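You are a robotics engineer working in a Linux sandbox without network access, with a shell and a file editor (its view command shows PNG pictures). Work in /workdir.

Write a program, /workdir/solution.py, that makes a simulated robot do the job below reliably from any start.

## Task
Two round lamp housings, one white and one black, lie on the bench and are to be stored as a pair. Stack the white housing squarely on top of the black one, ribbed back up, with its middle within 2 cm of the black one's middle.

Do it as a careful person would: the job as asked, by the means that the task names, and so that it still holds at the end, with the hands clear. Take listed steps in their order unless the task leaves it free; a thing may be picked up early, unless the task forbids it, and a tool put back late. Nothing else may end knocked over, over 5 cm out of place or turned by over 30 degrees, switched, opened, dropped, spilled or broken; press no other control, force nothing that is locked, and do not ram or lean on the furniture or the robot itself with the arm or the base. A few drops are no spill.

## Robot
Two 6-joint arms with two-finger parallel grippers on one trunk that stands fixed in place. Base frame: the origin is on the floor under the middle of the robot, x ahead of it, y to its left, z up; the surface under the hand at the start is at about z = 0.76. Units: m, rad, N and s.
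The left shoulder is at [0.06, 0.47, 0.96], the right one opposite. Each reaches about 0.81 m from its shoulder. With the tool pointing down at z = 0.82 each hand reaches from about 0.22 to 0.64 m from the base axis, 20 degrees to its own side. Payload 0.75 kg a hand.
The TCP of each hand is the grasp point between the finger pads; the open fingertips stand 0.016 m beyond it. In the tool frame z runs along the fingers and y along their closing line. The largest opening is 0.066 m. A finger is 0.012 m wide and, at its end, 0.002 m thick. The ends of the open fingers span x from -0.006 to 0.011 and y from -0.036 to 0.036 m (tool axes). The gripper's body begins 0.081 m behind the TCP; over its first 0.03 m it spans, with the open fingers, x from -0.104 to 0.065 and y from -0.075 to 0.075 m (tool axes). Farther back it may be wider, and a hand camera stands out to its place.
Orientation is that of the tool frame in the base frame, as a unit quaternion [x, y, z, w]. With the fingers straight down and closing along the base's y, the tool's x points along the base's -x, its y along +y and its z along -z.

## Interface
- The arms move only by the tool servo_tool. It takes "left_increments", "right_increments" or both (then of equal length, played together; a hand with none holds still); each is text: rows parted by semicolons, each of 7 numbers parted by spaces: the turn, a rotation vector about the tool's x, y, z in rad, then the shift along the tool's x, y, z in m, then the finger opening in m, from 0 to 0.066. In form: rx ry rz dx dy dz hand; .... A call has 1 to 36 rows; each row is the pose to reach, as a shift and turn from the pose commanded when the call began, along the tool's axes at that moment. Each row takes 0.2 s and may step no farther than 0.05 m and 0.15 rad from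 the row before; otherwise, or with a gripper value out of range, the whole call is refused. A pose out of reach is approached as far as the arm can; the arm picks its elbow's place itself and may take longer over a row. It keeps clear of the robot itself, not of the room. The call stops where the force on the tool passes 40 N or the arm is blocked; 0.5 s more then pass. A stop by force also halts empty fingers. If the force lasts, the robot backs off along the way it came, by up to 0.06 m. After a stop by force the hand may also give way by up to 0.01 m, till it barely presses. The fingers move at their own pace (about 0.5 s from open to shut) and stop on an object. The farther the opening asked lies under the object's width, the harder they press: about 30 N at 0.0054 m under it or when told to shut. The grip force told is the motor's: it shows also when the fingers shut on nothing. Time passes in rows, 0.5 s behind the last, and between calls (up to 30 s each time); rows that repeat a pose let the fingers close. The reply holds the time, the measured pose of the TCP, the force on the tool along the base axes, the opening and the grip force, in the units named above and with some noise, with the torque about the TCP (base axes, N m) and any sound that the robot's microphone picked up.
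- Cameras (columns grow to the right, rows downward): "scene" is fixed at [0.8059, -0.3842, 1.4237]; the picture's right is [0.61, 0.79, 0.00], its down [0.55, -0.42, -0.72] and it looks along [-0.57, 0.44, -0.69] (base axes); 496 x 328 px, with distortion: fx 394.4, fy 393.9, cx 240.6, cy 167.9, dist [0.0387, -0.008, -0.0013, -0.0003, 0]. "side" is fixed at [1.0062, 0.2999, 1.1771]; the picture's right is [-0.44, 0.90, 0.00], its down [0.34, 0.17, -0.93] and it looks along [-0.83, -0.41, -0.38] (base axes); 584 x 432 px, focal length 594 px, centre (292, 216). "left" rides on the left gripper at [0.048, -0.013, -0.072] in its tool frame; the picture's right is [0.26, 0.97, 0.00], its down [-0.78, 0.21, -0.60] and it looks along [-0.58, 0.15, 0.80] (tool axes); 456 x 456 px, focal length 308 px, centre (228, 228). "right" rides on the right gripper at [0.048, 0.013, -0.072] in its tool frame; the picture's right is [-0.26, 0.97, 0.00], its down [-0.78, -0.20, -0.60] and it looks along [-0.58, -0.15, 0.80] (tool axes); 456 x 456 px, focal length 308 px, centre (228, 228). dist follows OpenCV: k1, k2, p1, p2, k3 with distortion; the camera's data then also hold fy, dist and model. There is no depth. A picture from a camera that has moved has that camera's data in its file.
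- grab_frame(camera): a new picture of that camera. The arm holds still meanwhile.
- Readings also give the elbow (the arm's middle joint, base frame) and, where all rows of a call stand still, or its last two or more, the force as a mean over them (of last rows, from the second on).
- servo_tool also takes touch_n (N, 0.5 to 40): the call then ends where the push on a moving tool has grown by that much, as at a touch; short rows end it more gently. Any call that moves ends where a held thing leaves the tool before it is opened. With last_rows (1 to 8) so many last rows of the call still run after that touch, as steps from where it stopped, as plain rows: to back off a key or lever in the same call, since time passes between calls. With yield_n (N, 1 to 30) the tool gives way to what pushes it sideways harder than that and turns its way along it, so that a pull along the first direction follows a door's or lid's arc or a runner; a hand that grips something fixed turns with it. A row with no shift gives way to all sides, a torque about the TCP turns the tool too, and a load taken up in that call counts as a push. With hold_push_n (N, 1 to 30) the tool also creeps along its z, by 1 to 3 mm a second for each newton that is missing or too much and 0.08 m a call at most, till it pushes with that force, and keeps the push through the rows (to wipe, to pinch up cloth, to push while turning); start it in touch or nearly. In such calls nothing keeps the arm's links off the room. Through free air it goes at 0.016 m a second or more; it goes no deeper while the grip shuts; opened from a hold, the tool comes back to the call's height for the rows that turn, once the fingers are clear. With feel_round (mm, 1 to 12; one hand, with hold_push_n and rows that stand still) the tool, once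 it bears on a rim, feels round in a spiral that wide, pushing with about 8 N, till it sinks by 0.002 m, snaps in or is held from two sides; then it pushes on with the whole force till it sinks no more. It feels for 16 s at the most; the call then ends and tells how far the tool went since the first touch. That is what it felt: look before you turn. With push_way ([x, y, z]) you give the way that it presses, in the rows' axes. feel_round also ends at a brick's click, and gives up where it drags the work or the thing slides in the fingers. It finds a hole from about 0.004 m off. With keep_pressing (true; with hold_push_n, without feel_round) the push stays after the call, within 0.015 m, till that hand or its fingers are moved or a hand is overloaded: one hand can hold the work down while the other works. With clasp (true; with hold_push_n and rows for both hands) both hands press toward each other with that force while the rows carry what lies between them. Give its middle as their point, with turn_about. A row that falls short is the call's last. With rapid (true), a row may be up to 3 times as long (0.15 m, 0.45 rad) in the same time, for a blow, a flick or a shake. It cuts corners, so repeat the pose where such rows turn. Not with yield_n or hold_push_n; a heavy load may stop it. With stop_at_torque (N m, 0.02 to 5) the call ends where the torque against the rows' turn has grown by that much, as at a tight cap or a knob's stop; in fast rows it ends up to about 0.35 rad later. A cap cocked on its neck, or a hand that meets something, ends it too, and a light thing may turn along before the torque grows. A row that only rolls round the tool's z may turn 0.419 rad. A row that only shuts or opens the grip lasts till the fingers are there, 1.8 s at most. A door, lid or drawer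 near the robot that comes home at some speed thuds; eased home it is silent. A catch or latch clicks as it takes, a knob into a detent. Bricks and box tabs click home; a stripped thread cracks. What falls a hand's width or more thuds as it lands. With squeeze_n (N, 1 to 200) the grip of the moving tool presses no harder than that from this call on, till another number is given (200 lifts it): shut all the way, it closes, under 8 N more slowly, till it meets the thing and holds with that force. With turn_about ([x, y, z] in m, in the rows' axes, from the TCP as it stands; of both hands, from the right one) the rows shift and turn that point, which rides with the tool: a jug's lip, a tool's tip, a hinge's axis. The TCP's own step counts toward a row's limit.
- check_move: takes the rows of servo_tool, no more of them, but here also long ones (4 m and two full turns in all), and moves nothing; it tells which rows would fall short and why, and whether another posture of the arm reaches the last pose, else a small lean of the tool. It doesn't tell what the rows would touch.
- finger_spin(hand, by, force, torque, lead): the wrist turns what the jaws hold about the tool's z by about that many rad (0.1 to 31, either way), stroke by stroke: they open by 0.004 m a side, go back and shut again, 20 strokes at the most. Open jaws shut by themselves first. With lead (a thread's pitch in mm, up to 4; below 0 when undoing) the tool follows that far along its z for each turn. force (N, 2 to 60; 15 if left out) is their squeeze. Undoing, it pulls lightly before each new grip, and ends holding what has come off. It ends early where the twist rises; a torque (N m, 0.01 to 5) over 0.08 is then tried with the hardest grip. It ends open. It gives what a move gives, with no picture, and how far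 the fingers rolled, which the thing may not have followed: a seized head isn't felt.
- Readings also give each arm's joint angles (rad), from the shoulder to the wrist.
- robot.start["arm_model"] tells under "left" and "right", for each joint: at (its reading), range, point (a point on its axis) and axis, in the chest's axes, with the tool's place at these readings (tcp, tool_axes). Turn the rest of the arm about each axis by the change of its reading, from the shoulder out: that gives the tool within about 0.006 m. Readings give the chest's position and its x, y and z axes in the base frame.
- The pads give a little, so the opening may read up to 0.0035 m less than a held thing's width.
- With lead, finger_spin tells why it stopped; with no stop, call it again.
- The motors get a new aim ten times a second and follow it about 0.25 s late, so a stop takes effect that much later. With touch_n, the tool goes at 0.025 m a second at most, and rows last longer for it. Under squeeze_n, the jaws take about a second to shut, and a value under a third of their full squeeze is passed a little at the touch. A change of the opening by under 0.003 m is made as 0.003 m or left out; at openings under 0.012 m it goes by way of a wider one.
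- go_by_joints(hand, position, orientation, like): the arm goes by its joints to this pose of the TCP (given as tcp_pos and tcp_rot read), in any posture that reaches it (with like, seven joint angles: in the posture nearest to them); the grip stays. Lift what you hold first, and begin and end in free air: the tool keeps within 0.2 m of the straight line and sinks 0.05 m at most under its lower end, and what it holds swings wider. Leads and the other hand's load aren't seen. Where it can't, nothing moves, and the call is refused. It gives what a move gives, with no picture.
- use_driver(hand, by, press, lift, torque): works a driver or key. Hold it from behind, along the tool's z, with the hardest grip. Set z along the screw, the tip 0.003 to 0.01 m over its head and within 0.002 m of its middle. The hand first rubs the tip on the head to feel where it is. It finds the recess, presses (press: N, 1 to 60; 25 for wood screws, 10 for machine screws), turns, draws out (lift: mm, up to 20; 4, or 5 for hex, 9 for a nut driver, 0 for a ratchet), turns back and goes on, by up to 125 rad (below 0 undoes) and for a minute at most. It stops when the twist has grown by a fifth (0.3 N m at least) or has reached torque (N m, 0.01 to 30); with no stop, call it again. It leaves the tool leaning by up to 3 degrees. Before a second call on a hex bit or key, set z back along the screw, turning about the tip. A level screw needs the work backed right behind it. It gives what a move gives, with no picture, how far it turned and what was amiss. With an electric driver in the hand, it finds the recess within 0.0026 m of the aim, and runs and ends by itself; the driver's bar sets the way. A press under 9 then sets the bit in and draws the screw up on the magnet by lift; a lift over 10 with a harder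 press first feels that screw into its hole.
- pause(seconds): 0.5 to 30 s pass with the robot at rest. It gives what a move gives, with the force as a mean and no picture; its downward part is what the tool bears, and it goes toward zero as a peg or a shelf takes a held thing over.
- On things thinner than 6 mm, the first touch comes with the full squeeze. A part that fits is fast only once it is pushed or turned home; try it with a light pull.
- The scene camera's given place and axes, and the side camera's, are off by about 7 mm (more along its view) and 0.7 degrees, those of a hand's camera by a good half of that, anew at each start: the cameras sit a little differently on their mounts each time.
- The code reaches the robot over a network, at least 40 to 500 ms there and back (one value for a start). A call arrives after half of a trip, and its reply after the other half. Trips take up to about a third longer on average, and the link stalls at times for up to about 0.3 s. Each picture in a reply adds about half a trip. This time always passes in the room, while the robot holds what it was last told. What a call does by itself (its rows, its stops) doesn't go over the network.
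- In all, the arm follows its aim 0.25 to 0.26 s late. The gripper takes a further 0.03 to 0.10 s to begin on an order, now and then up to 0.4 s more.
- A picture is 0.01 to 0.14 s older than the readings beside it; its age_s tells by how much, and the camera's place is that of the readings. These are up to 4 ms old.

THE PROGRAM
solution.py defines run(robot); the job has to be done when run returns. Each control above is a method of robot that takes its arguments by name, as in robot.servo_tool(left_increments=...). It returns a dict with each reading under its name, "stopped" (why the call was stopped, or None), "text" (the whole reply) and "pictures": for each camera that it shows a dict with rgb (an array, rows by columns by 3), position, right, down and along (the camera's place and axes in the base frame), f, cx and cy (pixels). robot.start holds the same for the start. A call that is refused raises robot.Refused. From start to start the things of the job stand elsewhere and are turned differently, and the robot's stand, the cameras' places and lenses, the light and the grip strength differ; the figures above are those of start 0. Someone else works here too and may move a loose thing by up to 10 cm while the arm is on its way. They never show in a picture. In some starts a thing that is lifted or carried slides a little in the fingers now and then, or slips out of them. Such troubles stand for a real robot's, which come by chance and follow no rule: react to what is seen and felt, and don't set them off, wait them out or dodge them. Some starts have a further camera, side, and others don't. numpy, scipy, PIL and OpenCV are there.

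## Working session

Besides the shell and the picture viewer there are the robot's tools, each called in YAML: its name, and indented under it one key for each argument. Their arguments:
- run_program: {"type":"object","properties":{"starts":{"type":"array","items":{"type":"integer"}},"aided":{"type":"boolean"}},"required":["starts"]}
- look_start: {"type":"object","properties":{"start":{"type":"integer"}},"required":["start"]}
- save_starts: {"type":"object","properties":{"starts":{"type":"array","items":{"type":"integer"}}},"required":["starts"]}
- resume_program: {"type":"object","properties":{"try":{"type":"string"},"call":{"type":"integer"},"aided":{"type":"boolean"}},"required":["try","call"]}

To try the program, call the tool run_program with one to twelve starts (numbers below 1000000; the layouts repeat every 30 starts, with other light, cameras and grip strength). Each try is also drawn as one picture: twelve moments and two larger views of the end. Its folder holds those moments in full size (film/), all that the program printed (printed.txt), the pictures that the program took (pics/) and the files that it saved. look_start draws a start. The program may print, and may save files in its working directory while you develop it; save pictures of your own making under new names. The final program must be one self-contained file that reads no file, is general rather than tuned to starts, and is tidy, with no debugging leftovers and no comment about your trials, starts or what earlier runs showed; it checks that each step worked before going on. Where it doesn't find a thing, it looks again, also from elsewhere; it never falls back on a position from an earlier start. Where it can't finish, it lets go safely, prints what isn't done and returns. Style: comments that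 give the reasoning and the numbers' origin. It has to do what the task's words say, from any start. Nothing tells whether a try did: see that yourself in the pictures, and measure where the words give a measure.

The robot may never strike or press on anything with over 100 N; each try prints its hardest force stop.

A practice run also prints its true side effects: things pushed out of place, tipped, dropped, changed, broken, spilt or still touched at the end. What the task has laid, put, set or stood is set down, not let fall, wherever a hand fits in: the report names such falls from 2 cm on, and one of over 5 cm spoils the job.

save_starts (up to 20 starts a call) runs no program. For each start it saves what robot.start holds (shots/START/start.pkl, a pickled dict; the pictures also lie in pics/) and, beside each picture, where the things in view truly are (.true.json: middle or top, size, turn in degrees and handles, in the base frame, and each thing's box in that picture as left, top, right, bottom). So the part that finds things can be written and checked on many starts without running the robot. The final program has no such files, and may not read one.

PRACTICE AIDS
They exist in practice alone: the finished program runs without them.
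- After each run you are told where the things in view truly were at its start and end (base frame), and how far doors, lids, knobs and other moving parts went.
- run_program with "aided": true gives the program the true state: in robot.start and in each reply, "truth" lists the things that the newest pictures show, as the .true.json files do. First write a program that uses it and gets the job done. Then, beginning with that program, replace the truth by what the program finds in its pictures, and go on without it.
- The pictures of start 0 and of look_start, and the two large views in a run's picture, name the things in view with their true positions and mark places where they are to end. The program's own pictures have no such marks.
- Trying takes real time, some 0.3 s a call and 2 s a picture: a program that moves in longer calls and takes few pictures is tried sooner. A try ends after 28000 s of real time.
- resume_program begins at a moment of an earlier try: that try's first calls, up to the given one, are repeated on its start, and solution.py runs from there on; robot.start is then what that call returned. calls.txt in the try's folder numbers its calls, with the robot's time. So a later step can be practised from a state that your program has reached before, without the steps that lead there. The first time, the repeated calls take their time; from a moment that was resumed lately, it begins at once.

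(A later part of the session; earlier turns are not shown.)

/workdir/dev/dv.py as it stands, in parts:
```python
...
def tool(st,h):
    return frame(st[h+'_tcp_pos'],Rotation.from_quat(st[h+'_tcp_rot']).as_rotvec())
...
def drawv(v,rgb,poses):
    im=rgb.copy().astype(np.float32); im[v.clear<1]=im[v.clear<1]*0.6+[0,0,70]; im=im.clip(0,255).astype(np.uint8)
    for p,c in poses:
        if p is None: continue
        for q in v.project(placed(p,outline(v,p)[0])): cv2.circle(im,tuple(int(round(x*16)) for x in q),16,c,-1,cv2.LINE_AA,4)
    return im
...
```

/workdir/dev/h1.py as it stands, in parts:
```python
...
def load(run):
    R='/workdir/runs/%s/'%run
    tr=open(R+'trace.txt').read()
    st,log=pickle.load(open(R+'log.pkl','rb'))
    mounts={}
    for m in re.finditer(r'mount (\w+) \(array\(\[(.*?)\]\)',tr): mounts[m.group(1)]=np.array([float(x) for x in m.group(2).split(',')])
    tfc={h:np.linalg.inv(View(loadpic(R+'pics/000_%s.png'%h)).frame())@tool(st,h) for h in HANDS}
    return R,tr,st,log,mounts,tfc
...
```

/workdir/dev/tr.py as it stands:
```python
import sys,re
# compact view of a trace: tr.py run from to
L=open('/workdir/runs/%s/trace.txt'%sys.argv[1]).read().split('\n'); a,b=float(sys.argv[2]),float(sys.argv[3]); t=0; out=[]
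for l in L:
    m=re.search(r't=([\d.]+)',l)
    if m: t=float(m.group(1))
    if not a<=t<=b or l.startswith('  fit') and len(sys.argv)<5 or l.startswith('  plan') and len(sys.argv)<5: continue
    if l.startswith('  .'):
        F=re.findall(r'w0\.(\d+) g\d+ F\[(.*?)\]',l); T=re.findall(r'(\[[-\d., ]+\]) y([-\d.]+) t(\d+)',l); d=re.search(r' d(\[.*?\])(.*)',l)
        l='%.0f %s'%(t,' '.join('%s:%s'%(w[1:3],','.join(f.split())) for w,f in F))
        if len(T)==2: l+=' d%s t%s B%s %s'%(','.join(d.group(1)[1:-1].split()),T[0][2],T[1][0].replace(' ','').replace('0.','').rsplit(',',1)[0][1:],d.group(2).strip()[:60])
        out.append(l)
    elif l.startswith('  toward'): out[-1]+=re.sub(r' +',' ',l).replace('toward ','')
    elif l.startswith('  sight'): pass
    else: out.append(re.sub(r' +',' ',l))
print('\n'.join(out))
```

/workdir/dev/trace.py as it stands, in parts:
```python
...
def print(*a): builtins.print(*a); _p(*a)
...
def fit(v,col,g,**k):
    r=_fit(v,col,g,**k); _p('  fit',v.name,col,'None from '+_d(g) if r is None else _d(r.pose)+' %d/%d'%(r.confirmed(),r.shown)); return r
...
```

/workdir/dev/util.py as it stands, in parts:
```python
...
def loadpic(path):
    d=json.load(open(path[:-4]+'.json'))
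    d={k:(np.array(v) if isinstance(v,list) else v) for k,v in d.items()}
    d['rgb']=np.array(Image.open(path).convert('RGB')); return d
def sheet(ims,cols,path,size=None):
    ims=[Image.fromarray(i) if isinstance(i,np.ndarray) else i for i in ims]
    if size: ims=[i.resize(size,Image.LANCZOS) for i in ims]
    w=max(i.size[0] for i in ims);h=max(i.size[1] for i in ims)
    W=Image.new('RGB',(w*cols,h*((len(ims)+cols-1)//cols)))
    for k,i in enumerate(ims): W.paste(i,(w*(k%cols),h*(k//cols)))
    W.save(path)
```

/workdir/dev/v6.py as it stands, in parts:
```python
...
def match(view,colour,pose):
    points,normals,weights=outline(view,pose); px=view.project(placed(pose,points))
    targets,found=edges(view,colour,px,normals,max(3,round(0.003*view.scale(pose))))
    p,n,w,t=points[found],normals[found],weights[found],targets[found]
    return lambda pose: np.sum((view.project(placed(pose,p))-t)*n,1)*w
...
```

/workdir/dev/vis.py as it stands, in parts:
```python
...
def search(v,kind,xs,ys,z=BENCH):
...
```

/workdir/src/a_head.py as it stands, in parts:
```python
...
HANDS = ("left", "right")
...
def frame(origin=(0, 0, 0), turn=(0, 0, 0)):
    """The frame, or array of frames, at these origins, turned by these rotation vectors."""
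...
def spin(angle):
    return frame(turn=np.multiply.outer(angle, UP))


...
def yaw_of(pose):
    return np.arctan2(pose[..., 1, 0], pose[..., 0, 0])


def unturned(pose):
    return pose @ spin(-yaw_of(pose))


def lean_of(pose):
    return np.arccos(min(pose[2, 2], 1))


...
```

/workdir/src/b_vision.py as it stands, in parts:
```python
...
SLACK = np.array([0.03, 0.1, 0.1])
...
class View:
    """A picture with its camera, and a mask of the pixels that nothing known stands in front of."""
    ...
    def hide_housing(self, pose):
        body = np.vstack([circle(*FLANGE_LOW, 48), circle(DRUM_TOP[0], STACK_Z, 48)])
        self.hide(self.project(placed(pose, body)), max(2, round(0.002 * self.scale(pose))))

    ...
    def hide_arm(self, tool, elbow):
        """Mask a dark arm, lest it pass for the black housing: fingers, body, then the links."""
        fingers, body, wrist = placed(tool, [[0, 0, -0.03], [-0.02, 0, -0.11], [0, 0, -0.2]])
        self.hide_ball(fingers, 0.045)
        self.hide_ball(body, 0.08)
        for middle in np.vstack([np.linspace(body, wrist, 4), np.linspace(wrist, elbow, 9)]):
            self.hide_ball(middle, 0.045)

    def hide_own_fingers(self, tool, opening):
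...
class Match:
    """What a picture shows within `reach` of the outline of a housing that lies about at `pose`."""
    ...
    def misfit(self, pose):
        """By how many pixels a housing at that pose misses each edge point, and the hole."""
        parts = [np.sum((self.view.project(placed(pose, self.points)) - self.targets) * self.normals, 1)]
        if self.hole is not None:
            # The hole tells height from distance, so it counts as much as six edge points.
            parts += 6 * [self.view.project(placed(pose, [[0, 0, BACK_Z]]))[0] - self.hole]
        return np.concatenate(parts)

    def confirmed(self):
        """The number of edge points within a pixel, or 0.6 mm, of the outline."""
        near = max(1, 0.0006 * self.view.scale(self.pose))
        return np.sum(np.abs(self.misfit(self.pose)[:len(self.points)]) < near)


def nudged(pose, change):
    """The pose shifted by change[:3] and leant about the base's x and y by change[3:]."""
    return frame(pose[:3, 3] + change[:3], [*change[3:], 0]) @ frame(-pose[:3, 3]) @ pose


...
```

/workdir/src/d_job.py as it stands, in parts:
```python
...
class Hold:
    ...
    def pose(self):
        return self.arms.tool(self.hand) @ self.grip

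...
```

```bash
cd /workdir; grep " plan" runs/024_start20/trace.txt; python3 dev/tr.py 024_start20 75 125 | cut -c1-130; grep " plan" runs/024_start2/trace.txt;  python3 dev/tr.py 024_start2 15 260 | cut -c1-130 | grep -v "^ inhand" | head -120
```

```text
  plan ('left', 20, '[0.5653 0.2202 0.76  ] lean [-0.  0.] yaw 139', '[0.4395 0.048  0.76  ] lean [-0.  0.] yaw 100')
  plan ('right', 25, '[0.4393 0.0431 0.76  ] lean [-0.  0.] yaw -84', '[ 0.4453 -0.1638  0.8003] lean [-0.  0.] yaw -80')
  plan ('right', 25, '[0.4454 0.0559 0.76  ] lean [-0.  0.] yaw -78', '[ 0.4394 -0.177   0.8003] lean [-0.  0.] yaw -80')
76 65:-17,-16,3 d-1,220,1 t0 B437,-167 
78 65:6,4,4 d-1,220,1 t0 B437,-167 
80 65:2,2,4 d-1,220,1 t0 B437,-167 
81 65:6,6,3 d-1,220,1 t0 B437,-167 
83 22:-5,-4,4 d-1,220,1 t0 B437,-167 
85 22:-19,-16,3 d-1,220,1 t0 B437,-167 
86 22:-6,-6,3 d-1,220,1 t0 B437,-167 
88 22:-17,-14,4 d-1,220,1 t0 B437,-167 
89 12:-4,-5,4 d0,221,1 t0 B437,-167 
92 12:-12,-10,-2 d-2,220,2 t0 B437,-167  off [ -2.4 -1.8 -12. ] lean [-0.6 0.6] L[ 0 22]
94 12:-7,-6,-5 d-2,219,2 t0 B437,-167  off [ -3.1 -1.9 -11.7] lean [-0.7 0.8] L[ 0 38]
95 12:12,10,-3 d-2,220,6 t0 B437,-167  off [-2. -0.8 -7.5] lean [-0.4 0.5] L[ 0 47]
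97 12:4,4,0 d0,221,1 t0 B437,-167  off [-0.5 0.7 -0.7] lean [0.1 0.1] L[ 0 46]
100 12:-7,-6,-5 d0,213,25 t17 B437,-167  off [-0.7 -2.8 -6.3] lean [-0.6 0.5] L[ 0 50]
102 12:16,13,0 d4,214,28 t19 B437,-167  off [ 1.5 0.2 -0.7] lean [ 0.1 -0.3] L[ 0 53]
 inhand [ 12.7 -0.7 -33.8] [ -0.5 -17.2] 58/60
Setting it down, as the white housing has swung down in the fingers.
 inhand [ 12.7 -0.7 -33.9] [ -0.5 -17.2] 58/60
 rel 1 [ 0.7 210.4 29.4] [-16.9 -1.9]
105 12:13,11,-2 d2,224,6 t3 B437,-167  off [0.3 2. 3.1] lean [0.1 0.1] L[ 4 53]
107 12:6,5,-1 d1,223,1 t0 B437,-167  off [0. 0.2 1.5] lean [ 0.1 -0.1] L[ 2 53]
109 65:13,11,0 d1,223,1 t0 B437,-167 
112 65:14,9,2 d1,223,1 t0 B437,-167 
 look_round (True, '[0.4454 0.0559 0.76 ] lean [-0. 0.] yaw -78', array([ 0.4394, -0.177 ]), '[0.438, 0.056, 0.781] y100.0 t0 [0.4
The right hand carries the white housing onto the black one.
116 65:-5,-4,-2 65:6,-4,-1 d1,223,1 t0 B437,-167 
 miss {'right': array([-1.7, 4.6, 0.4]), 'left': array([-1.6, 2. , -2.1])}
 see_white [0.4405 0.0607 0.7704] lean [1.9 0.1] yaw -79
118 65:-10,-9,-3 d1,223,1 t0 B437,-167 
 miss {'right': array([-0.2, -0.1, -5.9])}
 see_white [0.4416 0.059 0.7694] lean [1.9 0.3] yaw -79
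121 65:-10,-10,-3 d1,223,1 t0 B437,-167 
122 65:1,0,-2 d1,223,1 t0 B437,-167 
124 21:4,2,-2 d1,223,1 t0 B437,-167 
  plan ('left', 20, '[0.4685 0.4257 0.76  ] lean [-0.  0.] yaw 141', '[ 0.3581 -0.0994  0.8003] lean [-0.  0.] yaw 140')
  plan ('right', 20, '[ 0.5271 -0.2051  0.79  ] lean [-0.4 -3.7] yaw 138', '[ 0.3615 -0.1242  0.8003] lean [-0.  0.] yaw -110')
16 65:-4,-2,4 d101,528,1 t1 B367,-106 
17 65:-11,-3,1 d101,528,1 t1 B367,-106 
19 65:-6,-1,5 d101,528,1 t1 B367,-106 
21 21:-7,-2,4 d101,528,1 t1 B367,-106 
22 21:-6,1,4 d101,528,1 t1 B367,-106 
24 21:-9,0,2 d101,528,1 t1 B367,-106 
26 21:-1,0,4 d101,528,1 t1 B367,-106 
28 12:-3,-1,2 d102,529,1 t0 B367,-106 
30 12:7,2,-8 d97,528,2 t1 B367,-106  off [ -5.6 -1.1 -10.9] lean [-0.2 1.3] L[-4 28]
32 12:-4,0,-4 d100,529,10 t1 B367,-106  off [-2.5 0.3 -2.9] lean [0.2 0.5] L[-4 28]
35 12:1,-1,-6 d101,528,59 t0 B367,-106  off [-0.8 -0.6 -3.8] lean [0.1 0.1] L[-4 33]
36 12:-4,-1,-6 d101,529,61 t0 B367,-106  off [-0.9 0.4 -1.9] lean [0.2 0.2] L[-4 32]
39 12:6,1,0 d97,499,67 t1 B367,-106  off [3.8 3.8 5.7] lean [-0.1 -0.5] L[-4 23]
41 12:2,1,-3 d94,495,64 t1 B367,-106  off [1.7 0.2 2.5] lean [ 0.2 -0.5] L[-8 23]
44 12:1,0,-6 d87,463,59 t1 B367,-106  off [ 0.6 1.1 -1.6] lean [0.1 0. ] L[-8 28]
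47 12:3,0,-1 d79,432,59 t2 B367,-106  off [1. 2.8 0.4] lean [-0. -0.1] L[-8 28]
50 12:1,1,-1 d68,398,55 t3 B367,-106  off [-3.5 2.7 -2.6] lean [0.6 0.4] L[-10 28]
52 12:-1,1,-4 d68,396,54 t3 B367,-106  off [-3.2 0.4 -3.6] lean [0.1 0.6] L[-4 28]
53 12:-3,1,-4 d70,396,55 t2 B367,-106  off [-2. -0. -2.7] lean [0.1 0.3] L[-4 30]
56 12:-4,2,-4 d69,366,57 t3 B367,-106  off [3.9 3.2 0.5] lean [ 0.1 -0.3] L[-1 30]
58 12:7,-3,-4 d68,364,58 t3 B367,-106  off [3.2 0.3 1.2] lean [ 0.1 -0.4] L[-1 32]
61 12:-4,4,-3 d56,333,54 t3 B367,-106  off [-3.2 2.9 -1.9] lean [0.2 0.4] L[-4 32]
63 12:-4,3,-4 d59,332,55 t3 B367,-106  off [-0.3 1.1 -0.9] lean [0.3 0.2] L[-1 32]
66 12:-4,3,-4 d54,299,56 t3 B367,-106  off [1.4 1.9 0.6] lean [-0.1 -0.1] L[-2 32]
68 12:-2,3,-2 d47,267,57 t4 B367,-106  off [0.7 3.2 1.9] lean [ 0.2 -0.3] L[-9 32]
71 12:-4,6,-6 d40,231,52 t4 B367,-106  off [-0.8 1.1 -3.5] lean [0.4 0. ] L[ 0 32]
74 12:-2,1,-4 d35,197,55 t4 B367,-106  off [ 0.5 1.1 -0.1] lean [0.1 0.1] L[ 1 32]
 rel 1 [-37.9 274.8 32.9] [9.1 7. ]
79 12:6,-9,-2 d36,203,82 t7 B367,-106  off [ 4.8 -1.7 0.4] lean [0.5 0. ] L[ 1 36]
80 12:2,-4,-6 d33,206,80 t7 B367,-106  off [ 0.9 -0. -1.6] lean [0.1 0.2] L[ 1 39]
83 12:-2,6,-4 d33,172,78 t7 B367,-106  off [-4. 6.5 -3.7] lean [0.7 0.1] L[-5 39]
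85 12:-2,1,-4 d36,166,80 t7 B367,-106  off [-1. -0.9 -1. ] lean [0.2 0.1] L[ 0 39]
87 12:2,-4,-2 d38,165,84 t8 B367,-106  off [-0. -1.6 0.7] lean [0. 0.4] L[ 0 38]
89 12:-4,7,-6 d43,131,81 t8 B367,-106  off [-1.4 2.7 -1.5] lean [-0.1 -0. ] L[-2 38]
92 12:2,-2,-3 d49,92,81 t8 B367,-106  off [ 0.4 3.9 -2. ] lean [ 0.4 -0.1] L[-1 38]
96 12:-2,5,-2 d55,51,83 t8 B367,-106  off [0.4 2.1 1.5] lean [0.1 0.2] L[-4 38]
99 12:-4,10,-3 d60,9,81 t8 B367,-106  off [ 0.5 -0.3 0.5] lean [ 0.1 -0.4] L[ 2 38]
101 12:-1,3,-1 d58,7,79 t7 B367,-106  off [-2.2 -1.2 0.7] lean [-0.4 -0.7] L[ 3 38]
104 12:1,-2,0 d57,-28,64 t2 B367,-106 stopped in row 9 (left hand): the force on the tool passed i
Setting it down, as a move did not run to its end: stopped in row 9 (left hand): the force on the tool passed its limit at 40 N (t
 rel 1 [ 62.3 -37.4 62.4] [ 0.3 -1.5]
107 12:9,-22,-3 d56,-22,61 t4 B367,-106  off [ -1.5 4.3 -18.2] lean [1.6 0.9] L[ 3 56]
109 12:0,0,-4 d56,-25,70 t3 B367,-106  off [-1.4 0.8 -5.3] lean [0.5 0.4] L[ 3 62]
111 12:4,-11,-2 d56,-25,70 t3 B367,-106  off [-1.4 0.7 -4.8] lean [0.5 0.4] L[ 3 63]
112 12:3,-8,-2 d57,-25,71 t2 B367,-106  off [-1. 0.3 -3.3] lean [0.4 0.1] L[ 3 63]
114 12:7,-20,-2 d57,-25,69 t2 B367,-106  off [-0.3 0.2 -4.3] lean [ 0.3 -0.1] L[ 3 63]
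117 12:4,-9,-3 d85,-43,62 t0 B367,-106  off [-3.7 3.7 -8.8] lean [0.8 0.3] L[ 6 63]
119 12:7,-16,-6 d88,-46,63 t2 B367,-106  off [-0.9 1.1 -5.3] lean [0.4 0.4] L[13 63]
120 12:10,-21,-2 d89,-46,64 t3 B367,-106  off [ 0.7 0.7 -1.7] lean [-0.1 0.1] L[13 61]
123 12:8,-17,-4 d93,-47,62 t7 B367,-106  off [ 3.9 -0.2 2.2] lean [-0.1 0.3] L[13 61]
125 12:11,-24,-5 d89,-46,57 t7 B367,-106  off [-0.3 1.7 -3.6] lean [0.7 0.4] L[13 63]
127 12:9,-21,-4 d89,-47,63 t8 B367,-106  off [-0.6 -0.2 4.2] lean [-0.2 -0.1] L[13 53]
129 12:-2,9,-3 d89,-47,63 t9 B367,-106  off [ 0.1 -0.7 6.9] lean [-0.1 -0.1] L[ 8 53]
131 12:-7,18,-3 d90,-48,61 t10 B367,-106  off [ 0.3 -2.3 6.9] lean [-0.5 -0.1] L[ 3 53]
133 12:-3,7,-4 d117,-66,51 t11 B367,-106  off [-3.4 0.2 -3.2] lean [ 0.1 -0.1] L[ 5 53]
137 12:7,-18,-8 d129,-68,64 t4 B367,-106  off [-0.4 -1.1 -5.4] lean [0.6 0.6] L[ 5 64]
139 12:6,-15,-7 d130,-68,62 t8 B367,-106  off [ 0.8 -1.4 0.6] lean [0. 0.3] L[ 5 64]
141 12:-7,14,-1 d157,-85,55 t9 B367,-106  off [-2.3 2.4 -3.5] lean [0.5 0.2] L[ 4 64]
143 12:-3,10,-4 d160,-84,53 t9 B367,-106  off [ 0.5 2.6 -5.5] lean [0.4 0.2] L[ 9 64]
145 12:2,-3,-5 d160,-84,56 t10 B367,-106  off [ 0.7 1.2 -0.6] lean [0. 0.1] L[ 9 62]
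148 12:4,-12,2 d149,-90,23 t16 B367,-106  off [-0.3 -4.7 72.6] lean [-18. -17.6] L[ 9 62]
150 12:4,-10,1 d145,-88,32 t23 B367,-106 stopped in row 4 (left hand): the force on the tool passed i
151 12:-15,30,5 d145,-87,34 t25 B367,-106  off [ 0.7 -4.6 99.5] lean [-18.4 -17.5] L[ 9 62]
152 12:-16,33,6 d144,-86,33 t24 B367,-106  off [-0.3 -3.6 96.9] lean [-18. -16.7] L[ 9 62]
153 12:-13,27,6 d144,-86,32 t23 B367,-106  off [-1. -2.2 93.8] lean [-17.8 -16.4] L[ 9 62]
154 12:2,-3,7 d144,-85,30 t21 B367,-106  off [-1.2 -1.6 90.1] lean [-17.5 -16.2] L[ 9 62]
156 12:0,-3,5 d144,-84,27 t19 B367,-106  off [-2.2 0.6 84. ] lean [-16.8 -15.7] L[ 9 62]
158 65:3,-6,5 d143,-83,2 t1 B367,-106 
160 65:8,-19,1 d143,-83,2 t1 B367,-106 
 miss {'left': array([-2.8, 0.3, -3.4])}
 rel 3 [165.7 -80.9 30. ] [-0.4 -3.7]
 look_round (True, '[ 0.5271 -0.2051 0.79 ] lean [-0.4 -3.7] yaw -42', array([ 0.3615, -0.1242]), '[0.51, -0.189, 0.782] y141.0 t1
The right hand carries the white housing onto the black one.
170 65:-13,-16,-2 65:-8,8,2 d143,-83,2 t1 B367,-106 
172 65:-12,-16,-2 65:-14,14,-2 d143,-83,2 t1 B367,-106 
 see_white [ 0.5232 -0.1906 0.7723] lean [-2.5 -0.3] yaw 145
174 65:-12,-13,1 d143,-83,2 t1 B367,-106 
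 see_white [ 0.5213 -0.1864 0.772 ] lean [-3.1 -0.4] yaw 146
177 65:2,1,5 d143,-83,2 t1 B367,-106 
179 65:4,6,5 d143,-83,2 t1 B367,-106 
181 65:-4,-5,2 d143,-83,2 t1 B367,-106 
182 21:-2,-2,2 d143,-83,2 t1 B367,-106 
184 21:-8,-8,2 d144,-83,2 t1 B367,-106 
186 21:-7,-6,2 d145,-84,2 t1 B367,-106 
188 21:3,5,3 d146,-85,2 t1 B367,-106 
189 12:-4,-4,1 d146,-86,2 t1 B367,-106 
192 12:9,12,-4 d145,-88,2 t2 B367,-106  off [ -1.4 -2.4 -11.9] lean [-1. -3.3] L[-13 16]
194 12:5,6,-4 d143,-88,5 t2 B367,-106  off [-3.1 -2.8 -9.1] lean [-1.1 -2.7] L[-13 28]
196 12:-8,-10,-5 d146,-88,11 t2 B367,-106  off [-0.7 -2.6 -2.8] lean [-1. -3.3] L[-13 33]
198 12:-9,-10,-6 d145,-83,34 t5 B367,-106  off [-2.1 0.8 -1.3] lean [-0.2 -0.2] L[-13 31]
201 12:10,10,-3 d129,-78,38 t4 B367,-106  off [ 4. -0.9 1.8] lean [ 0.5 -0.5] L[-13 26]
203 12:5,5,-4 d127,-77,38 t4 B367,-106  off [ 1.5 -0.4 1.5] lean [ 0.1 -0.2] L[-13 26]
206 12:1,0,-2 d110,-69,42 t3 B367,-106  off [ 3.4 -0. 4.4] lean [ 0.2 -0.2] L[-13 24]
208 12:4,4,-1 d108,-68,39 t4 B367,-106  off [1. 0.9 0.9] lean [ 0.2 -0. ] L[-13 25]
212 12:5,7,-2 d88,-62,40 t3 B367,-106  off [-0.5 0.7 0.9] lean [ 0.2 -0.1] L[-13 20]
215 12:7,10,-3 d71,-55,41 t2 B367,-106  off [ 0.9 -0.2 -0. ] lean [-0.1 -0. ] L[-13 21]
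219 12:4,4,-3 d56,-47,45 t1 B367,-106  off [ 3.5 -0.1 0.9] lean [ 0.1 -0.2] L[-13 21]
222 12:3,3,-4 d37,-39,48 t1 B367,-106  off [ 2.1 -0.8 1.6] lean [ 0. -0.2] L[-13 18]
226 12:4,5,0 d18,-31,50 t2 B367,-106  off [-0.7 0.1 1.2] lean [0.2 0.2] L[-13 12]
229 12:4,2,-3 d3,-23,50 t3 B367,-106  off [ 1.6 -1.6 -0. ] lean [-0.3 -0.1] L[-15 12]
 rel 2 [ 5.4 -21.9 51. ] [ 0.3 -3.9]
233 65:16,-16,-2 d2,-23,50 t3 B367,-106 
235 65:14,-13,0 d2,-23,50 t3 B367,-106 
 miss {'left': array([-1. , 1.1, 4.8])}
238 12:-2,0,-5 d-1,-23,58 t1 B367,-106  off [-3.5 -0.5 -3.7] lean [ 0.1 -0. ] L[-15 14]
239 12:3,4,-4 d2,-22,60 t1 B367,-106  off [-0.3 -0.5 -1.4] lean [ 0.1 -0.1] L[-15 14]
241 12:-6,-8,-6 d0,-5,63 t1 B367,-106  off [ 2.8 -5.1 1.2] lean [-0.2 -0.1] L[-21 14]
243 12:-1,-1,-3 d-4,1,60 t1 B367,-106  off [-1.1 1. -1.8] lean [-0.2 0.1] L[-14 14]
245 12:2,2,-4 d0,4,50 t1 B367,-106  off [2.5 3.8 5. ] lean [ 0.4 -0.2] L[-12 14]
247 12:4,4,-1 d-2,1,47 t1 B367,-106  off [0.5 1.5 2.2] lean [ 0.3 -0.1] L[-14 14]
248 12:1,2,-2 d0,0,47 t1 B367,-106  off [1.8 0.2 1.5] lean [ 0.2 -0.1] L[-14 14]
 rel 2 [-0.7 0.6 47.3] [0.7 0.7]
252 12:6,6,-1 d0,-1,42 t1 B367,-106  off [-0.6 -0.7 0.4] lean [0.2 0.2] L[-12 14]
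254 12:3,0,-3 d-2,-2,41 t1 B367,-106  off [-1.6 -1.1 -0.8] lean [-0.2 0.3] L[-13 14]
256 12:0,2,-2 d-1,-1,41 t1 B367,-106  off [-0.9 -0.6 -0.2] lean [-0. 0.2] L[-13 14]
258 12:0,2,-3 d-1,-1,41 t1 B367,-106  off [-1.1 -0.8 -0.3] lean [-0.1 0.1] L[-13 14]
259 12:-2,-3,-5 d-1,-1,41 t1 B367,-106  off [-0.8 -0.8 -0.2] lean [-0.1 -0.1] L[-13 14]
```

```bash
cd /workdir; python3 dev/tr.py 024_start2 74 78 x | cut -c1-130; grep "grab_frame" runs/024_start2/calls.txt | awk '$2>74 && $2<78'; cat dev/h1.py | head -40; cat dev/h3.py; cat dev/util.py
```

```text
74 12:-2,1,-4 d35,197,55 t4 B367,-106  off [ 0.5 1.1 -0.1] lean [0.1 0.1] L[ 1 32]
 fit left#48 white [0.3937 0.0754 0.8218] lean [ 3.2 -2.4] yaw 140 40/42
 fit left#48 white [0.3937 0.0754 0.8216] lean [ 3. -2.2] yaw 140 40/42
 fit left#48 white [0.3936 0.0755 0.822 ] lean [ 3.1 -2.4] yaw 140 41/43
 fit left#48 white [0.3937 0.0753 0.8214] lean [ 3. -2.1] yaw 141 40/42
 inhand [ 0.7 -1.5 -0.2] [-0.1 -0.5] 40/42
 fit right#49 white [0.3284 0.1476 0.7673] lean [5.7 6.1] yaw 140 52/72
 fit right#49 white [0.3546 0.1137 0.7801] lean [3.6 2.8] yaw 140 52/73
 fit right#49 white [0.3263 0.1514 0.7662] lean [6.4 6.1] yaw 140 51/72
 fit right#49 black [ 0.3629 -0.1236 0.7475] lean [-3. -0.7] yaw -0 95/106
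 fit right#49 black None from [ 0.3655 -0.0471 0.6819] lean [5.6 5.8] yaw 0
 fit right#49 black [ 0.3629 -0.1235 0.7474] lean [-2.9 -0.7] yaw -0 94/106
 rel 1 [-37.9 274.8 32.9] [9.1 7. ]
 fit left#50 white [0.395 0.0754 0.8226] lean [ 3. -2.5] yaw 140 42/43
 fit left#50 white [0.395 0.0755 0.8228] lean [ 3. -2.7] yaw 140 39/42
 fit left#50 white [0.395 0.0754 0.8227] lean [ 2.9 -2.5] yaw 140 41/43
 fit left#50 white [0.395 0.0753 0.8222] lean [ 3. -2.2] yaw 141 41/42
 inhand [-0.4 -2.4 0.5] [-0. -0.2] 42/43
48 74.7 s grab_frame
49 75.0 s grab_frame
50 75.7 s grab_frame
from dv import *
import re,os
def load(run):
    R='/workdir/runs/%s/'%run
    tr=open(R+'trace.txt').read()
    st,log=pickle.load(open(R+'log.pkl','rb'))
    mounts={}
    for m in re.finditer(r'mount (\w+) \(array\(\[(.*?)\]\)',tr): mounts[m.group(1)]=np.array([float(x) for x in m.group(2).split(',')])
    tfc={h:np.linalg.inv(View(loadpic(R+'pics/000_%s.png'%h)).frame())@tool(st,h) for h in HANDS}
    return R,tr,st,log,mounts,tfc
def held(run):
    """(name, picture, hand, tool, opening, pose in trace)"""
    R,tr,st,log,mounts,tfc=load(run)
    pics=sorted(p for p in glob.glob(R+'pics/*.png') if '/000_' not in p); calls=[int(l.split()[0]) for l in open(R+'calls.txt') if 'grab_frame' in l]; assert len(pics)==len(calls); P=dict(zip(calls,pics))
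    L=tr.split('\n'); w={}; last=None; out=[]
    for l in L:
        for m in re.finditer(r'([lr]) \[[^\]]*\] w([\d.]+)',l): w[m.group(1)]=float(m.group(2))
        m=re.match(r'  see_white \[(.*?)\] lean \[(.*?)\] yaw (-?\d+)',l)
        m=re.match(r'  fit (left|right)#(\d+) white (None from )?\[(.*?)\] lean \[(.*?)\] yaw (-?\d+)',l)
        if m and w.get(m.group(1)[0],1)<0.02:
            h=m.group(1); n=int(m.group(2)); p=P[n]
            if not os.path.exists(p) or (out and out[-1][0]==p): continue
            pos=[float(x) for x in m.group(4).split()]; ln=np.radians([float(x) for x in m.group(5).split()])
            pose=frame(pos,[*ln,0])@spin(np.radians(float(m.group(6))))
            pic=loadpic(p); t=View(pic).frame()@tfc[h]
            out.append((p,pic,h,t,w[h[0]],pose,mounts[h]))
    return out
def mkview(e):
    p,pic,h,t,w,pose,mount=e
    v=View(pic); v.origin+=t[:3,:3]@mount; v.hide_own_fingers(t,w); return v
if __name__=='__main__':
    ims=[]
    for run in sys.argv[1:]:
        E=held(run); print(run,len(E)); ref=None
        for i,e in enumerate(E):
            if i==0 or e[2]!=E[i-1][2]: g=np.linalg.inv(e[3])@e[5]; ref=None
            v=mkview(e); m=fit(v,'white',e[3]@g)
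            if m is None: print(e[0][-14:],None); continue
            s=np.linalg.inv(e[3])@m.pose
            if ref is None: ref=s
# watcher pictures: find white round the holder's pose, then black
from h1 import *
exec(open('/workdir/src/d_job.py').read().split("class Hold")[0])
for run in sys.argv[1:]:
    R,tr,st,log,mounts,tfc=load(run)
    pics=sorted(p for p in glob.glob(R+'pics/*.png') if '/000_' not in p); calls=[int(l.split()[0]) for l in open(R+'calls.txt') if 'grab_frame' in l]; P=dict(zip(calls,pics))
    plays=[int(l.split()[0]) for l in open(R+'calls.txt') if 'servo_tool' in l]
    E={e[0]:e for e in held(run)}
    for n,p in P.items():
        for k in (n-1,n+1):
            if p in E or k not in P or P[k] not in E or p[-8:] not in ('left.png','ight.png'): continue
            e=E[P[k]]; h=other_than(e[2]); s=log[np.searchsorted(plays,n)-1][1]
            pic=loadpic(p); v=View(pic); t=v.frame()@tfc[h]; v.origin+=t[:3,:3]@mounts[h]; v.hide_own_fingers(t,0.066); v.hide_arm(tool(s,e[2]),s[e[2]+'_elbow'])
            g=level(xy_of(e[5]),e[5][2,3]-0.76,yaw_of(e[5])); t0=time.time()
            w=find(v,'white',misread(g)); b=None
            if w is not None:
                v.hide_housing(w.pose); b=find(v,'black',around(w.pose@np.linalg.inv(g)@level(xy_of(g)),0.15))
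            print(run,p[-13:],*[None if m is None else '%s %s %d/%d'%(m.pose[:3,3],lean_of(m.pose),m.confirmed(),m.shown) for m in (w,b)],'%.2f'%(time.time()-t0))
            if w is None:
                poses=misread(g); sc=likeness(v,'white',poses); i=np.argsort(-sc)[:3]; print(sc[i],poses[i][:,:3,3])
                tr_=frame((0.4737+0.011,-0.181,0.833),np.radians([-7,0,0])); m=fit(v,'white',tr_); print(likeness(v,'white',tr_[None]),m and (m.pose[:3,3],lean_of(m.pose),m.confirmed(),m.shown))
                im=drawv(v,pic['rgb'],[(poses[i[0]],(255,0,0)),(tr_,(0,255,0))])
                sheet([im,(ramp(v.tint,0.24,0.14)*255).astype(np.uint8),(ramp(v.light/v.bench_light,1.15,1.4)*255).astype(np.uint8)],3,'tmp.png')
import pickle, json, glob, numpy as np, cv2
from PIL import Image
from scipy.spatial.transform import Rotation as Rot
np.set_printoptions(precision=4, suppress=True, linewidth=200)
def start(s): return pickle.load(open(f'/workdir/shots/{s}/start.pkl','rb'))
def truth(s):
    w=b=None
    for f in glob.glob(f'/workdir/shots/{s}/pics/*.true.json'):
        for t in json.load(open(f))['things']:
            if t['name']=='downlight housing':
                if t['centre'][1]>0.05: w=t
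                else: b=t
    return w,b
def loadpic(path):
    d=json.load(open(path[:-4]+'.json'))
    d={k:(np.array(v) if isinstance(v,list) else v) for k,v in d.items()}
    d['rgb']=np.array(Image.open(path).convert('RGB')); return d
def sheet(ims,cols,path,size=None):
    ims=[Image.fromarray(i) if isinstance(i,np.ndarray) else i for i in ims]
    if size: ims=[i.resize(size,Image.LANCZOS) for i in ims]
    w=max(i.size[0] for i in ims);h=max(i.size[1] for i in ims)
    W=Image.new('RGB',(w*cols,h*((len(ims)+cols-1)//cols)))
    for k,i in enumerate(ims): W.paste(i,(w*(k%cols),h*(k//cols)))
    W.save(path)
```

```bash
cd /workdir/dev; cat dv.py; cat > s4.py <<'E'
from h1 import *
exec(open('/workdir/src/d_job.py').read().split("class Hold")[0])
def pic_of(run,n):
    R,tr,st,log,mounts,tfc=load(run)
    pics=sorted(p for p in glob.glob(R+'pics/*.png') if '/000_' not in p); calls=[int(l.split()[0]) for l in open(R+'calls.txt') if 'grab_frame' in l]; P=dict(zip(calls,pics))
    plays=[int(l.split()[0]) for l in open(R+'calls.txt') if 'servo_tool' in l]
    p=P[n]; cam=p.split('_')[-1][:-4]; pic=loadpic(p); v=View(pic); i=np.searchsorted(plays,n)-1; s=log[i][1] if i>=0 else st
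    if cam in HANDS:
        t=v.frame()@tfc[cam]; v.origin+=t[:3,:3]@mounts[cam]; v.hide_own_fingers(t,s[cam+'_width'])
    for h in HANDS:
        if h!=cam: v.hide_arm(tool(s,h),s[h+'_elbow'])
    return v,pic
if __name__=='__main__':
    v,pic=pic_of('024_start2',49)
    a=frame((0.3284,0.1476,0.7673),np.radians([5.7,6.1,0])); b=frame((0.396,0.075,0.803),np.radians([0,-3,0]))
    m=fit(v,'white',b); print(m and (m.pose[:3,3],m.confirmed(),m.shown,m.hole))
    im=drawv(v,pic['rgb'],[(a,(255,0,0)),(m.pose,(0,255,0))])
    sheet([pic['rgb'],im],2,'tmp.png',(800,800))
E
python3 s4.py
```

```text
from util import *
import sys,time
exec(open('/workdir/src/a_head.py').read()+open('/workdir/src/b_vision.py').read())
def tool(st,h):
    return frame(st[h+'_tcp_pos'],Rotation.from_quat(st[h+'_tcp_rot']).as_rotvec())
def camT(p):
    T=np.eye(4); T[:3,:3]=Rotation.from_matrix(np.array([p['right'],p['down'],p['along']]).T).as_matrix(); T[:3,3]=p['position']; return T
def drawv(v,rgb,poses):
    im=rgb.copy().astype(np.float32); im[v.clear<1]=im[v.clear<1]*0.6+[0,0,70]; im=im.clip(0,255).astype(np.uint8)
    for p,c in poses:
        if p is None: continue
        for q in v.project(placed(p,outline(v,p)[0])): cv2.circle(im,tuple(int(round(x*16)) for x in q),16,c,-1,cv2.LINE_AA,4)
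    return im
def lean_of(p): return np.degrees([-p[1,2],p[0,2]]).round(1)
(array([0.3261, 0.1507, 0.7662]), np.int64(52), np.int64(72), None)
```

View /workdir/dev/tmp.png

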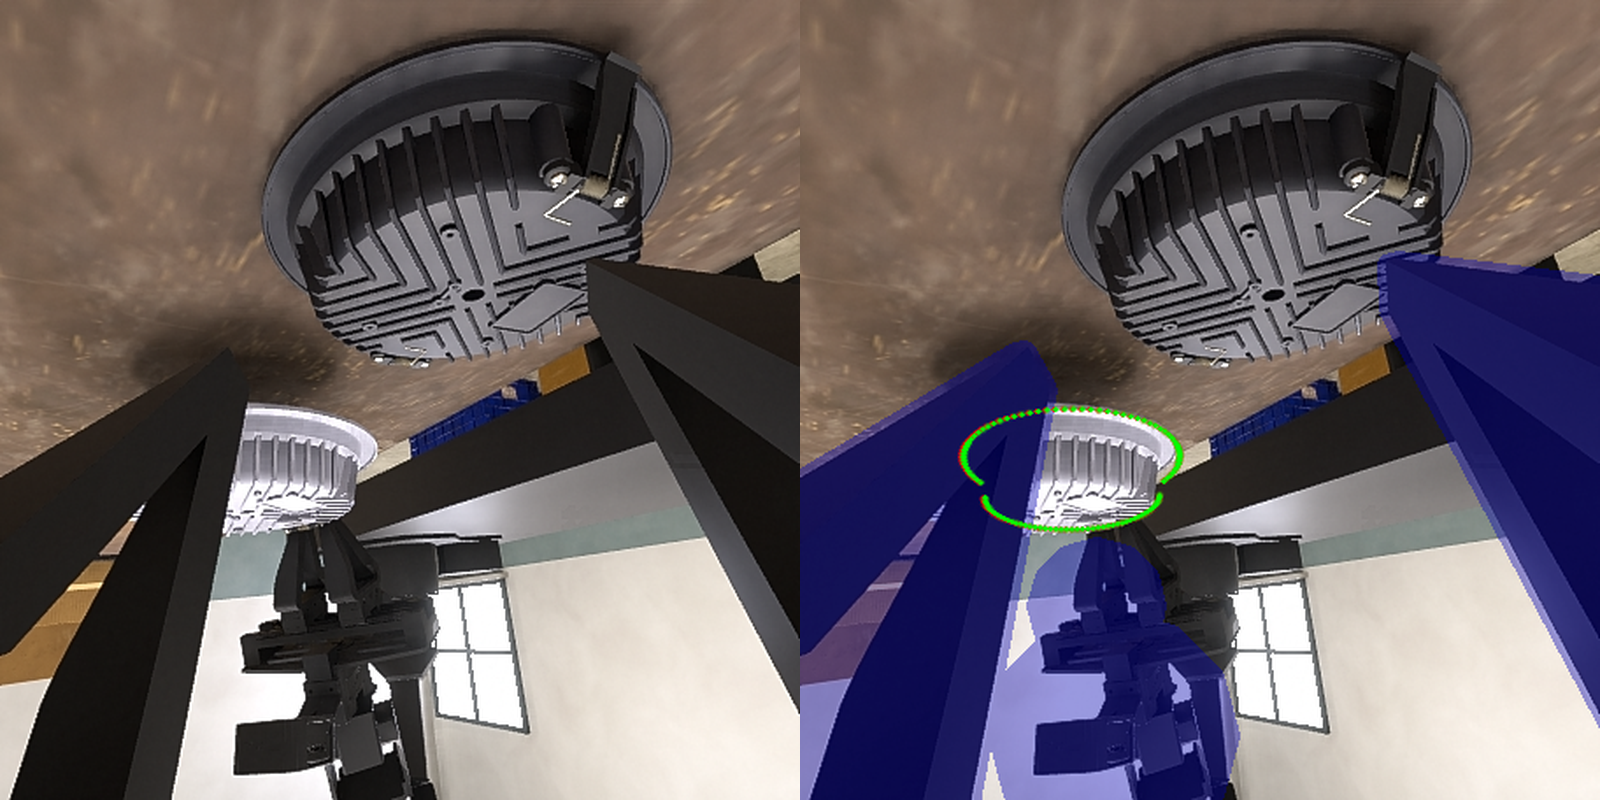

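```bash
cd /workdir; python3 dev/tr.py 024_start2 160 169 x | cut -c1-130; cd dev; cat > s5.py <<'E'
from s4 import *
run=sys.argv[1]; ims=[]
tr=open('/workdir/runs/%s/trace.txt'%run).read()
for n in map(int,sys.argv[2:]):
    v,pic=pic_of(run,n); P=[]
    for col,c in (('white',(255,0,0)),('black',(0,255,0))):
        M=re.findall(r'fit \w+#%d %s \[(.*?)\] lean \[(.*?)\] yaw (-?\d+) (\d+)'%(n,col),tr)
        if M:
            m=max(M,key=lambda m:int(m[3])); P.append((frame(np.array(m[0].split(),float),[*np.radians(np.array(m[1].split(),float)),0]),c))
    ims.append(drawv(v,pic['rgb'],P))
sheet(ims,2,'tmp.png')
E
grep grab_frame ../runs/024_start2/calls.txt | awk '$2>160 && $2<169'
```

```text
160 65:8,-19,1 d143,-83,2 t1 B367,-106 
 miss {'left': array([-2.8, 0.3, -3.4])}
 fit left#101 white [ 0.503 -0.2048 0.7763] lean [ 1.5 -2.3] yaw -0 94/102
 fit left#101 white [ 0.503 -0.2048 0.7763] lean [ 1.5 -2.3] yaw -0 97/102
 fit left#101 white None from [ 0.56 -0.26 0.76] lean [-0. 0.] yaw 0
 fit left#101 black None from [ 0.82 -0.36 0.76] lean [-0. 0.] yaw 0
 fit left#101 black None from [ 0.82 -0.34 0.76] lean [-0. 0.] yaw 0
 fit left#101 black None from [ 0.82 -0.32 0.76] lean [-0. 0.] yaw 0
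 fit right#102 white [ 0.5125 -0.1986 0.7537] lean [1.5 4.2] yaw 0 22/32
 fit right#102 white [ 0.5136 -0.1989 0.7549] lean [0.1 4.5] yaw 0 24/33
 fit right#102 white [ 0.5107 -0.2059 0.7545] lean [17.6 0.9] yaw 0 29/39
 fit right#102 black None from [ 0.39 -0.16 0.76] lean [-0. 0.] yaw 0
 fit right#102 black [ 0.3615 -0.1242 0.7466] lean [-2.9 -0.4] yaw 0 78/85
 fit right#102 black [ 0.3615 -0.1243 0.7466] lean [-2.9 -0.4] yaw 0 78/85
 fit scene#103 white [ 0.4988 -0.1802 0.7647] lean [0.4 1.5] yaw 0 44/44
 fit scene#103 white [ 0.5007 -0.1818 0.7653] lean [3.6 7.4] yaw 0 40/41
 fit scene#103 white [ 0.4986 -0.1799 0.7644] lean [0.2 1.3] yaw 0 44/44
 fit scene#103 black [0.2559 0.0385 0.7651] lean [35.5 -1. ] yaw -0 21/26
 fit scene#103 black [0.2531 0.0403 0.7629] lean [33.9 -0.6] yaw -0 22/26
 fit scene#103 black None from [0.81 0.16 0.76] lean [-0. 0.] yaw 0
 fit side#104 white [ 0.5089 -0.1842 0.7652] lean [1.6 0.8] yaw 0 95/103
 fit side#104 white [ 0.5092 -0.1841 0.7654] lean [1.6 0.8] yaw 0 94/103
 fit side#104 white [ 0.5086 -0.1842 0.765 ] lean [1.6 0.8] yaw 0 97/103
 fit side#104 black [ 0.3655 -0.1018 0.7642] lean [0.7 1. ] yaw 0 76/98
 fit side#104 black [ 0.3642 -0.1015 0.7636] lean [1.4 1.3] yaw 0 75/98
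 fit side#104 black [ 0.3657 -0.1017 0.7643] lean [0.9 1.1] yaw 0 77/98
 rel 3 [165.7 -80.9 30. ] [-0.4 -3.7]
 look_round (True, '[ 0.5271 -0.2051 0.79 ] lean [-0.4 -3.7] yaw -42', array([ 0.3615, -0.1242]), '[0.51, -0.189, 0.782] y141.0 t1
 plan ('right', 20, '[ 0.5271 -0.2051 0.79 ] lean [-0.4 -3.7] yaw 138', '[ 0.3615 -0.1242 0.8003] lean [-0. 0.] yaw -110')
The right hand carries the white housing onto the black one.
101 160.3 s grab_frame
102 160.9 s grab_frame
103 161.5 s grab_frame
104 162.2 s grab_frame
```

```bash
cd /workdir/dev; cat > s6.py <<'E'
# rebuild the pairs of every 'rel' and store them
from s4 import *
import functools,s4
s4.load=functools.lru_cache(2)(s4.load)
out=[]
for R in sorted(sum([glob.glob('/workdir/runs/%s*/'%a) for a in sys.argv[1:]],[])):
    run=R.split('/')[-2]; L=open(R+'trace.txt').read().split('\n')
    for i,l in enumerate(L):
        if not l.startswith('  rel'): continue
        d=re.search(r' d\[(.*?)\]',L[i+1])
        if not d: continue
        kind=L[i+1].split()[0]; d=np.array(d.group(1).split(),float); t=int(re.search(r'y[-\d.]+ t(\d+)',L[i+1]).group(1))
        best={}; j=i-1
        while L[j].startswith(('  fit','  inhand','  mount')):
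            m=re.match(r'  fit (\w+)#(\d+) (\w+) \[(.*?)\] lean \[(.*?)\] yaw (-?\d+) (\d+)',L[j]); j-=1
            if m:
                key=int(m.group(2)),m.group(3); c=int(m.group(7))
                if c>best.get(key,(0,))[0]: best[key]=c,frame(np.array(m.group(4).split(),float),[*np.radians(np.array(m.group(5).split(),float)),0])@spin(np.radians(float(m.group(6)))),m.group(1)
        out.append((run,kind,d,t,best))
pickle.dump(out,open('rels.pkl','wb')); print(len(out))
E
python3 s6.py 019 020 023 024
cat > s7.py <<'E'
from s4 import *
import functools,s4,copy
s4.load=functools.lru_cache(2)(s4.load)
def joint(pairs):
    white, black = pairs[0]
    guess = np.linalg.inv(unturned(black.pose)) @ unturned(white.pose)
    def residuals(changes):
        shared, *own = changes.reshape(-1, 5)
        parts = []
        for (white, black), change in zip(pairs, own):
            below = nudged(black.pose, change)
            above = unturned(below) @ nudged(guess, shared) @ spin(yaw_of(white.pose))
            parts += [black.misfit(below), white.misfit(above), change[2:] / SLACK]
        return np.concatenate(parts)
    changes = np.zeros(5 + 5 * len(pairs))
    for outlier in (4, 0.6):
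        r=least_squares(residuals, changes, loss="cauchy", f_scale=outlier, x_scale=np.resize([0.01, 0.01, 0.01, 0.1, 0.1], len(changes))); changes=r.x
    cov=np.diag(np.linalg.pinv(r.jac.T@r.jac))[:5]
    return nudged(guess, changes[:5]), np.sqrt(cov@[1,1,1,0.086**2,0.086**2])
def rep(p,dbt,d,t):
    e=p[:3,3]*1000-d-[0,0,1]; return '%4.1f e%4.1f l%4.1f'%(dbt*1000,np.linalg.norm(e),np.hypot(*lean_of(p))-t)
rows=[]
for run,kind,d,t,best in pickle.load(open('rels.pkl','rb')):
    pairs=[];names=[]
    for n in sorted({k[0] for k in best}):
        if (n,'white') in best and (n,'black') in best:
            v,_=pic_of(run,n); w=Match(v,'white',best[n,'white'][1],0.003); v2=copy.copy(v); v2.clear=v.clear.copy(); v2.hide_housing(w.pose); b=Match(v2,'black',best[n,'black'][1],0.003)
            pairs.append((w,b)); names.append(best[n,'white'][2][:2])
    if not pairs: continue
    s='%s %s %s '%(run,kind[:4],d.astype(int))+rep(*joint(pairs),d,t)
    for nm,p in zip(names,pairs):
        r=joint([p]); rows.append((kind,nm,r[1],np.linalg.norm(r[0][:3,3]*1000-d-[0,0,1]),np.hypot(*lean_of(r[0]))-t,np.hypot(*lean_of(p[1].pose)),p[1].pose[2,3],p[0].confirmed(),p[1].confirmed(),run))
        s+=' | %s '%nm+rep(*r,d,t)
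    r=joint(pairs); rows.append((kind,'all%d'%len(pairs),r[1],np.linalg.norm(r[0][:3,3]*1000-d-[0,0,1]),np.hypot(*lean_of(r[0]))-t,0,0,0,0,run))
    print(s,file=open('s7.txt','a'))
pickle.dump(rows,open('rows.pkl','wb'))
E
rm -f s7.txt; time python3 s7.py; python3 - <<'E'
import pickle,numpy as np
rows=pickle.load(open('/workdir/dev/rows.pkl','rb'))
for name,sel in (('single',lambda r:not r[1].startswith('all')),('joint',lambda r:r[1] in('all2','all3','all4'))):
    R=[r for r in rows if sel(r)]; D=np.array([r[2]*1000 for r in R]); E=np.array([r[3] for r in R]); Ln=np.abs([r[4] for r in R])
    for lo,hi in ((0,.3),(.3,.5),(.5,.8),(.8,1.2),(1.2,2),(2,3),(3,5),(5,10),(10,1000)):
        k=(D>=lo)&(D<hi)
        if k.any(): print(name,lo,hi,k.sum(),'err',np.percentile(E[k],[50,90,100]).round(1),'lean',np.percentile(Ln[k],[50,90,100]).round(1))
for r in rows:
    if r[3]>10 or r[5]>9: print(r[0],r[1],np.round([r[2]*1000,*r[3:7]],2),*r[7:])
E
```

```text
129Traceback (most recent call last):
  File "/workdir/dev/s7.py", line 27, in <module>
    v,_=pic_of(run,n); w=Match(v,'white',best[n,'white'][1],0.003); v2=copy.copy(v); v2.clear=v.clear.copy(); v2.hide_housing(w.pose); b=Match(v2,'black',best[n,'black'][1],0.003)
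        ~~~~~~^^^^^^^
  File "/workdir/dev/s4.py", line 7, in pic_of
    p=P[n]; cam=p.split('_')[-1][:-4]; pic=loadpic(p); v=View(pic); i=np.searchsorted(plays,n)-1; s=log[i][1] if i>=0 else st
      ~^^^
KeyError: 139

real	0m18.799s
user	0m26.995s
sys	0m0.112s
Traceback (most recent call last):
  File "<stdin>", line 2, in <module>
FileNotFoundError: [Errno 2] No such file or directory: '/workdir/dev/rows.pkl'
```

```bash
cd /workdir/dev; sed -i "s/^    pairs=\[\];names=\[\]/    if run=='019_start8': continue\n    pairs=[];names=[]/" s7.py; rm -f s7.txt; time python3 s7.py; cat > s8.py <<'E'
import pickle,numpy as np
rows=pickle.load(open('/workdir/dev/rows.pkl','rb'))
for name,sel in (('single',lambda r:not r[1].startswith('all')),('joint',lambda r:r[1] in('all2','all3','all4'))):
    R=[r for r in rows if sel(r)]; D=np.array([r[2]*1000 for r in R]); E=np.array([r[3] for r in R]); Ln=np.abs([r[4] for r in R])
    for lo,hi in ((0,.3),(.3,.5),(.5,.8),(.8,1.2),(1.2,2),(2,3),(3,5),(5,10),(10,1000)):
        k=(D>=lo)&(D<hi)
        if k.any(): print(name,lo,hi,k.sum(),'err',np.percentile(E[k],[50,90,100]).round(1),'lean',np.percentile(Ln[k],[50,90,100]).round(1))
for r in rows:
    if r[3]>10 or r[5]>9: print(r[0],r[1],np.round([r[2]*1000,*r[3:7]],2),*r[7:])
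E
python3 s8.py
```

```text
single 1.2 2 7 err [0.7 2.2 2.6] lean [0.8 1.5 1.5]
single 2 3 93 err [1.7 3.8 8.8] lean [0.6 1.5 2.4]
single 3 5 84 err [1.5 3.8 9. ] lean [0.4 1.8 3.5]
single 5 10 45 err [ 3.9  9.1 23.2] lean [ 0.6  2.5 18.8]
single 10 1000 30 err [ 16.6 113.4 594.7] lean [ 2.   7.3 48.8]
joint 0.5 0.8 3 err [0.5 0.7 0.8] lean [0.7 0.8 0.9]
joint 0.8 1.2 91 err [0.8 1.3 2.1] lean [0.6 1.  1.6]
joint 1.2 2 10 err [1.3 2.8 4.3] lean [0.6 1.  1. ]
joint 3 5 2 err [16.9 27.2 29.8] lean [1.7 2.8 3. ]
look_round sc [193.12 124.69   6.43   1.02   0.76] 50 32 019_start10
look_round si [ 9.79 23.22  0.61  1.36  0.76] 120 77 019_start10
look_round sc [52.24 42.99  3.98  1.6   0.76] 149 72 019_start13
look_round sc [38.3   4.66  8.13 12.35  0.76] 93 30 019_start15
look_round sc [11.52 11.83  0.81  1.58  0.77] 135 77 019_start18
look_round si [15.33 28.15  5.15  3.16  0.78] 66 51 019_start19
look_round sc [27.85 16.98  2.14  1.22  0.76] 84 45 019_start5
look_round sc [21.09 46.19  4.62  1.99  0.78] 136 68 019_start7
look_round si [ 54.1  102.66  48.76  48.17   0.84] 84 14 019_start7
look_round le [11.36 10.5  -1.89  5.94  0.76] 103 32 019_start9
look_round sc [23.61 23.55  2.01  1.    0.77] 141 61 019_start9
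sight ri [39.99 16.29 -0.83  1.91  0.76] 33 80 020_start14
sight all1 [39.99 16.29 -0.83  0.    0.  ] 0 0 020_start14
look_round sc [109.85  35.35   1.8    1.34   0.77] 54 48 020_start14
look_round si [ 7.94 12.1   1.24  1.82  0.77] 112 73 020_start14
look_round sc [20.52 70.14  3.44  2.5   0.78] 136 75 020_start8
sight ri [18.6  21.41 -4.3   6.58  0.76] 66 13 023_start20
sight all1 [18.6  21.41 -4.3   0.    0.  ] 0 0 023_start20
sight ri [12.39 13.84 -1.36  1.79  0.76] 45 103 023_start25
sight all1 [12.39 13.84 -1.36  0.    0.  ] 0 0 023_start25
look_round si [ 6.19 12.09  0.91  1.14  0.76] 105 68 023_start25
sight ri [37.56 40.89  1.83  3.08  0.75] 47 94 024_start2
sight all1 [37.56 40.89  1.83  0.    0.  ] 0 0 024_start2
sight le [13.24 12.22 -0.87  8.5   0.77] 31 19 024_start2
sight all1 [13.24 12.22 -0.87  0.    0.  ] 0 0 024_start2
look_round sc [ 63.25 178.06  31.47  32.01   0.76] 44 22 024_start2
look_round all3 [ 3.14 29.82  3.03  0.    0.  ] 0 0 024_start2
look_round sc [23.85 45.18  6.76  4.66  0.79] 140 72 024_start2
sight sc [1.48986e+03 4.80070e+02 1.15900e+01 9.20000e-01 7.60000e-01] 29 169 024_start20
sight si [ 76.6  112.1    1.81   1.86   0.77] 55 95 024_start20
look_round sc [119.28 594.66   7.24   1.3    0.77] 86 75 024_start20
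real	0m32.299s
user	0m47.049s
sys	0m0.124s
```

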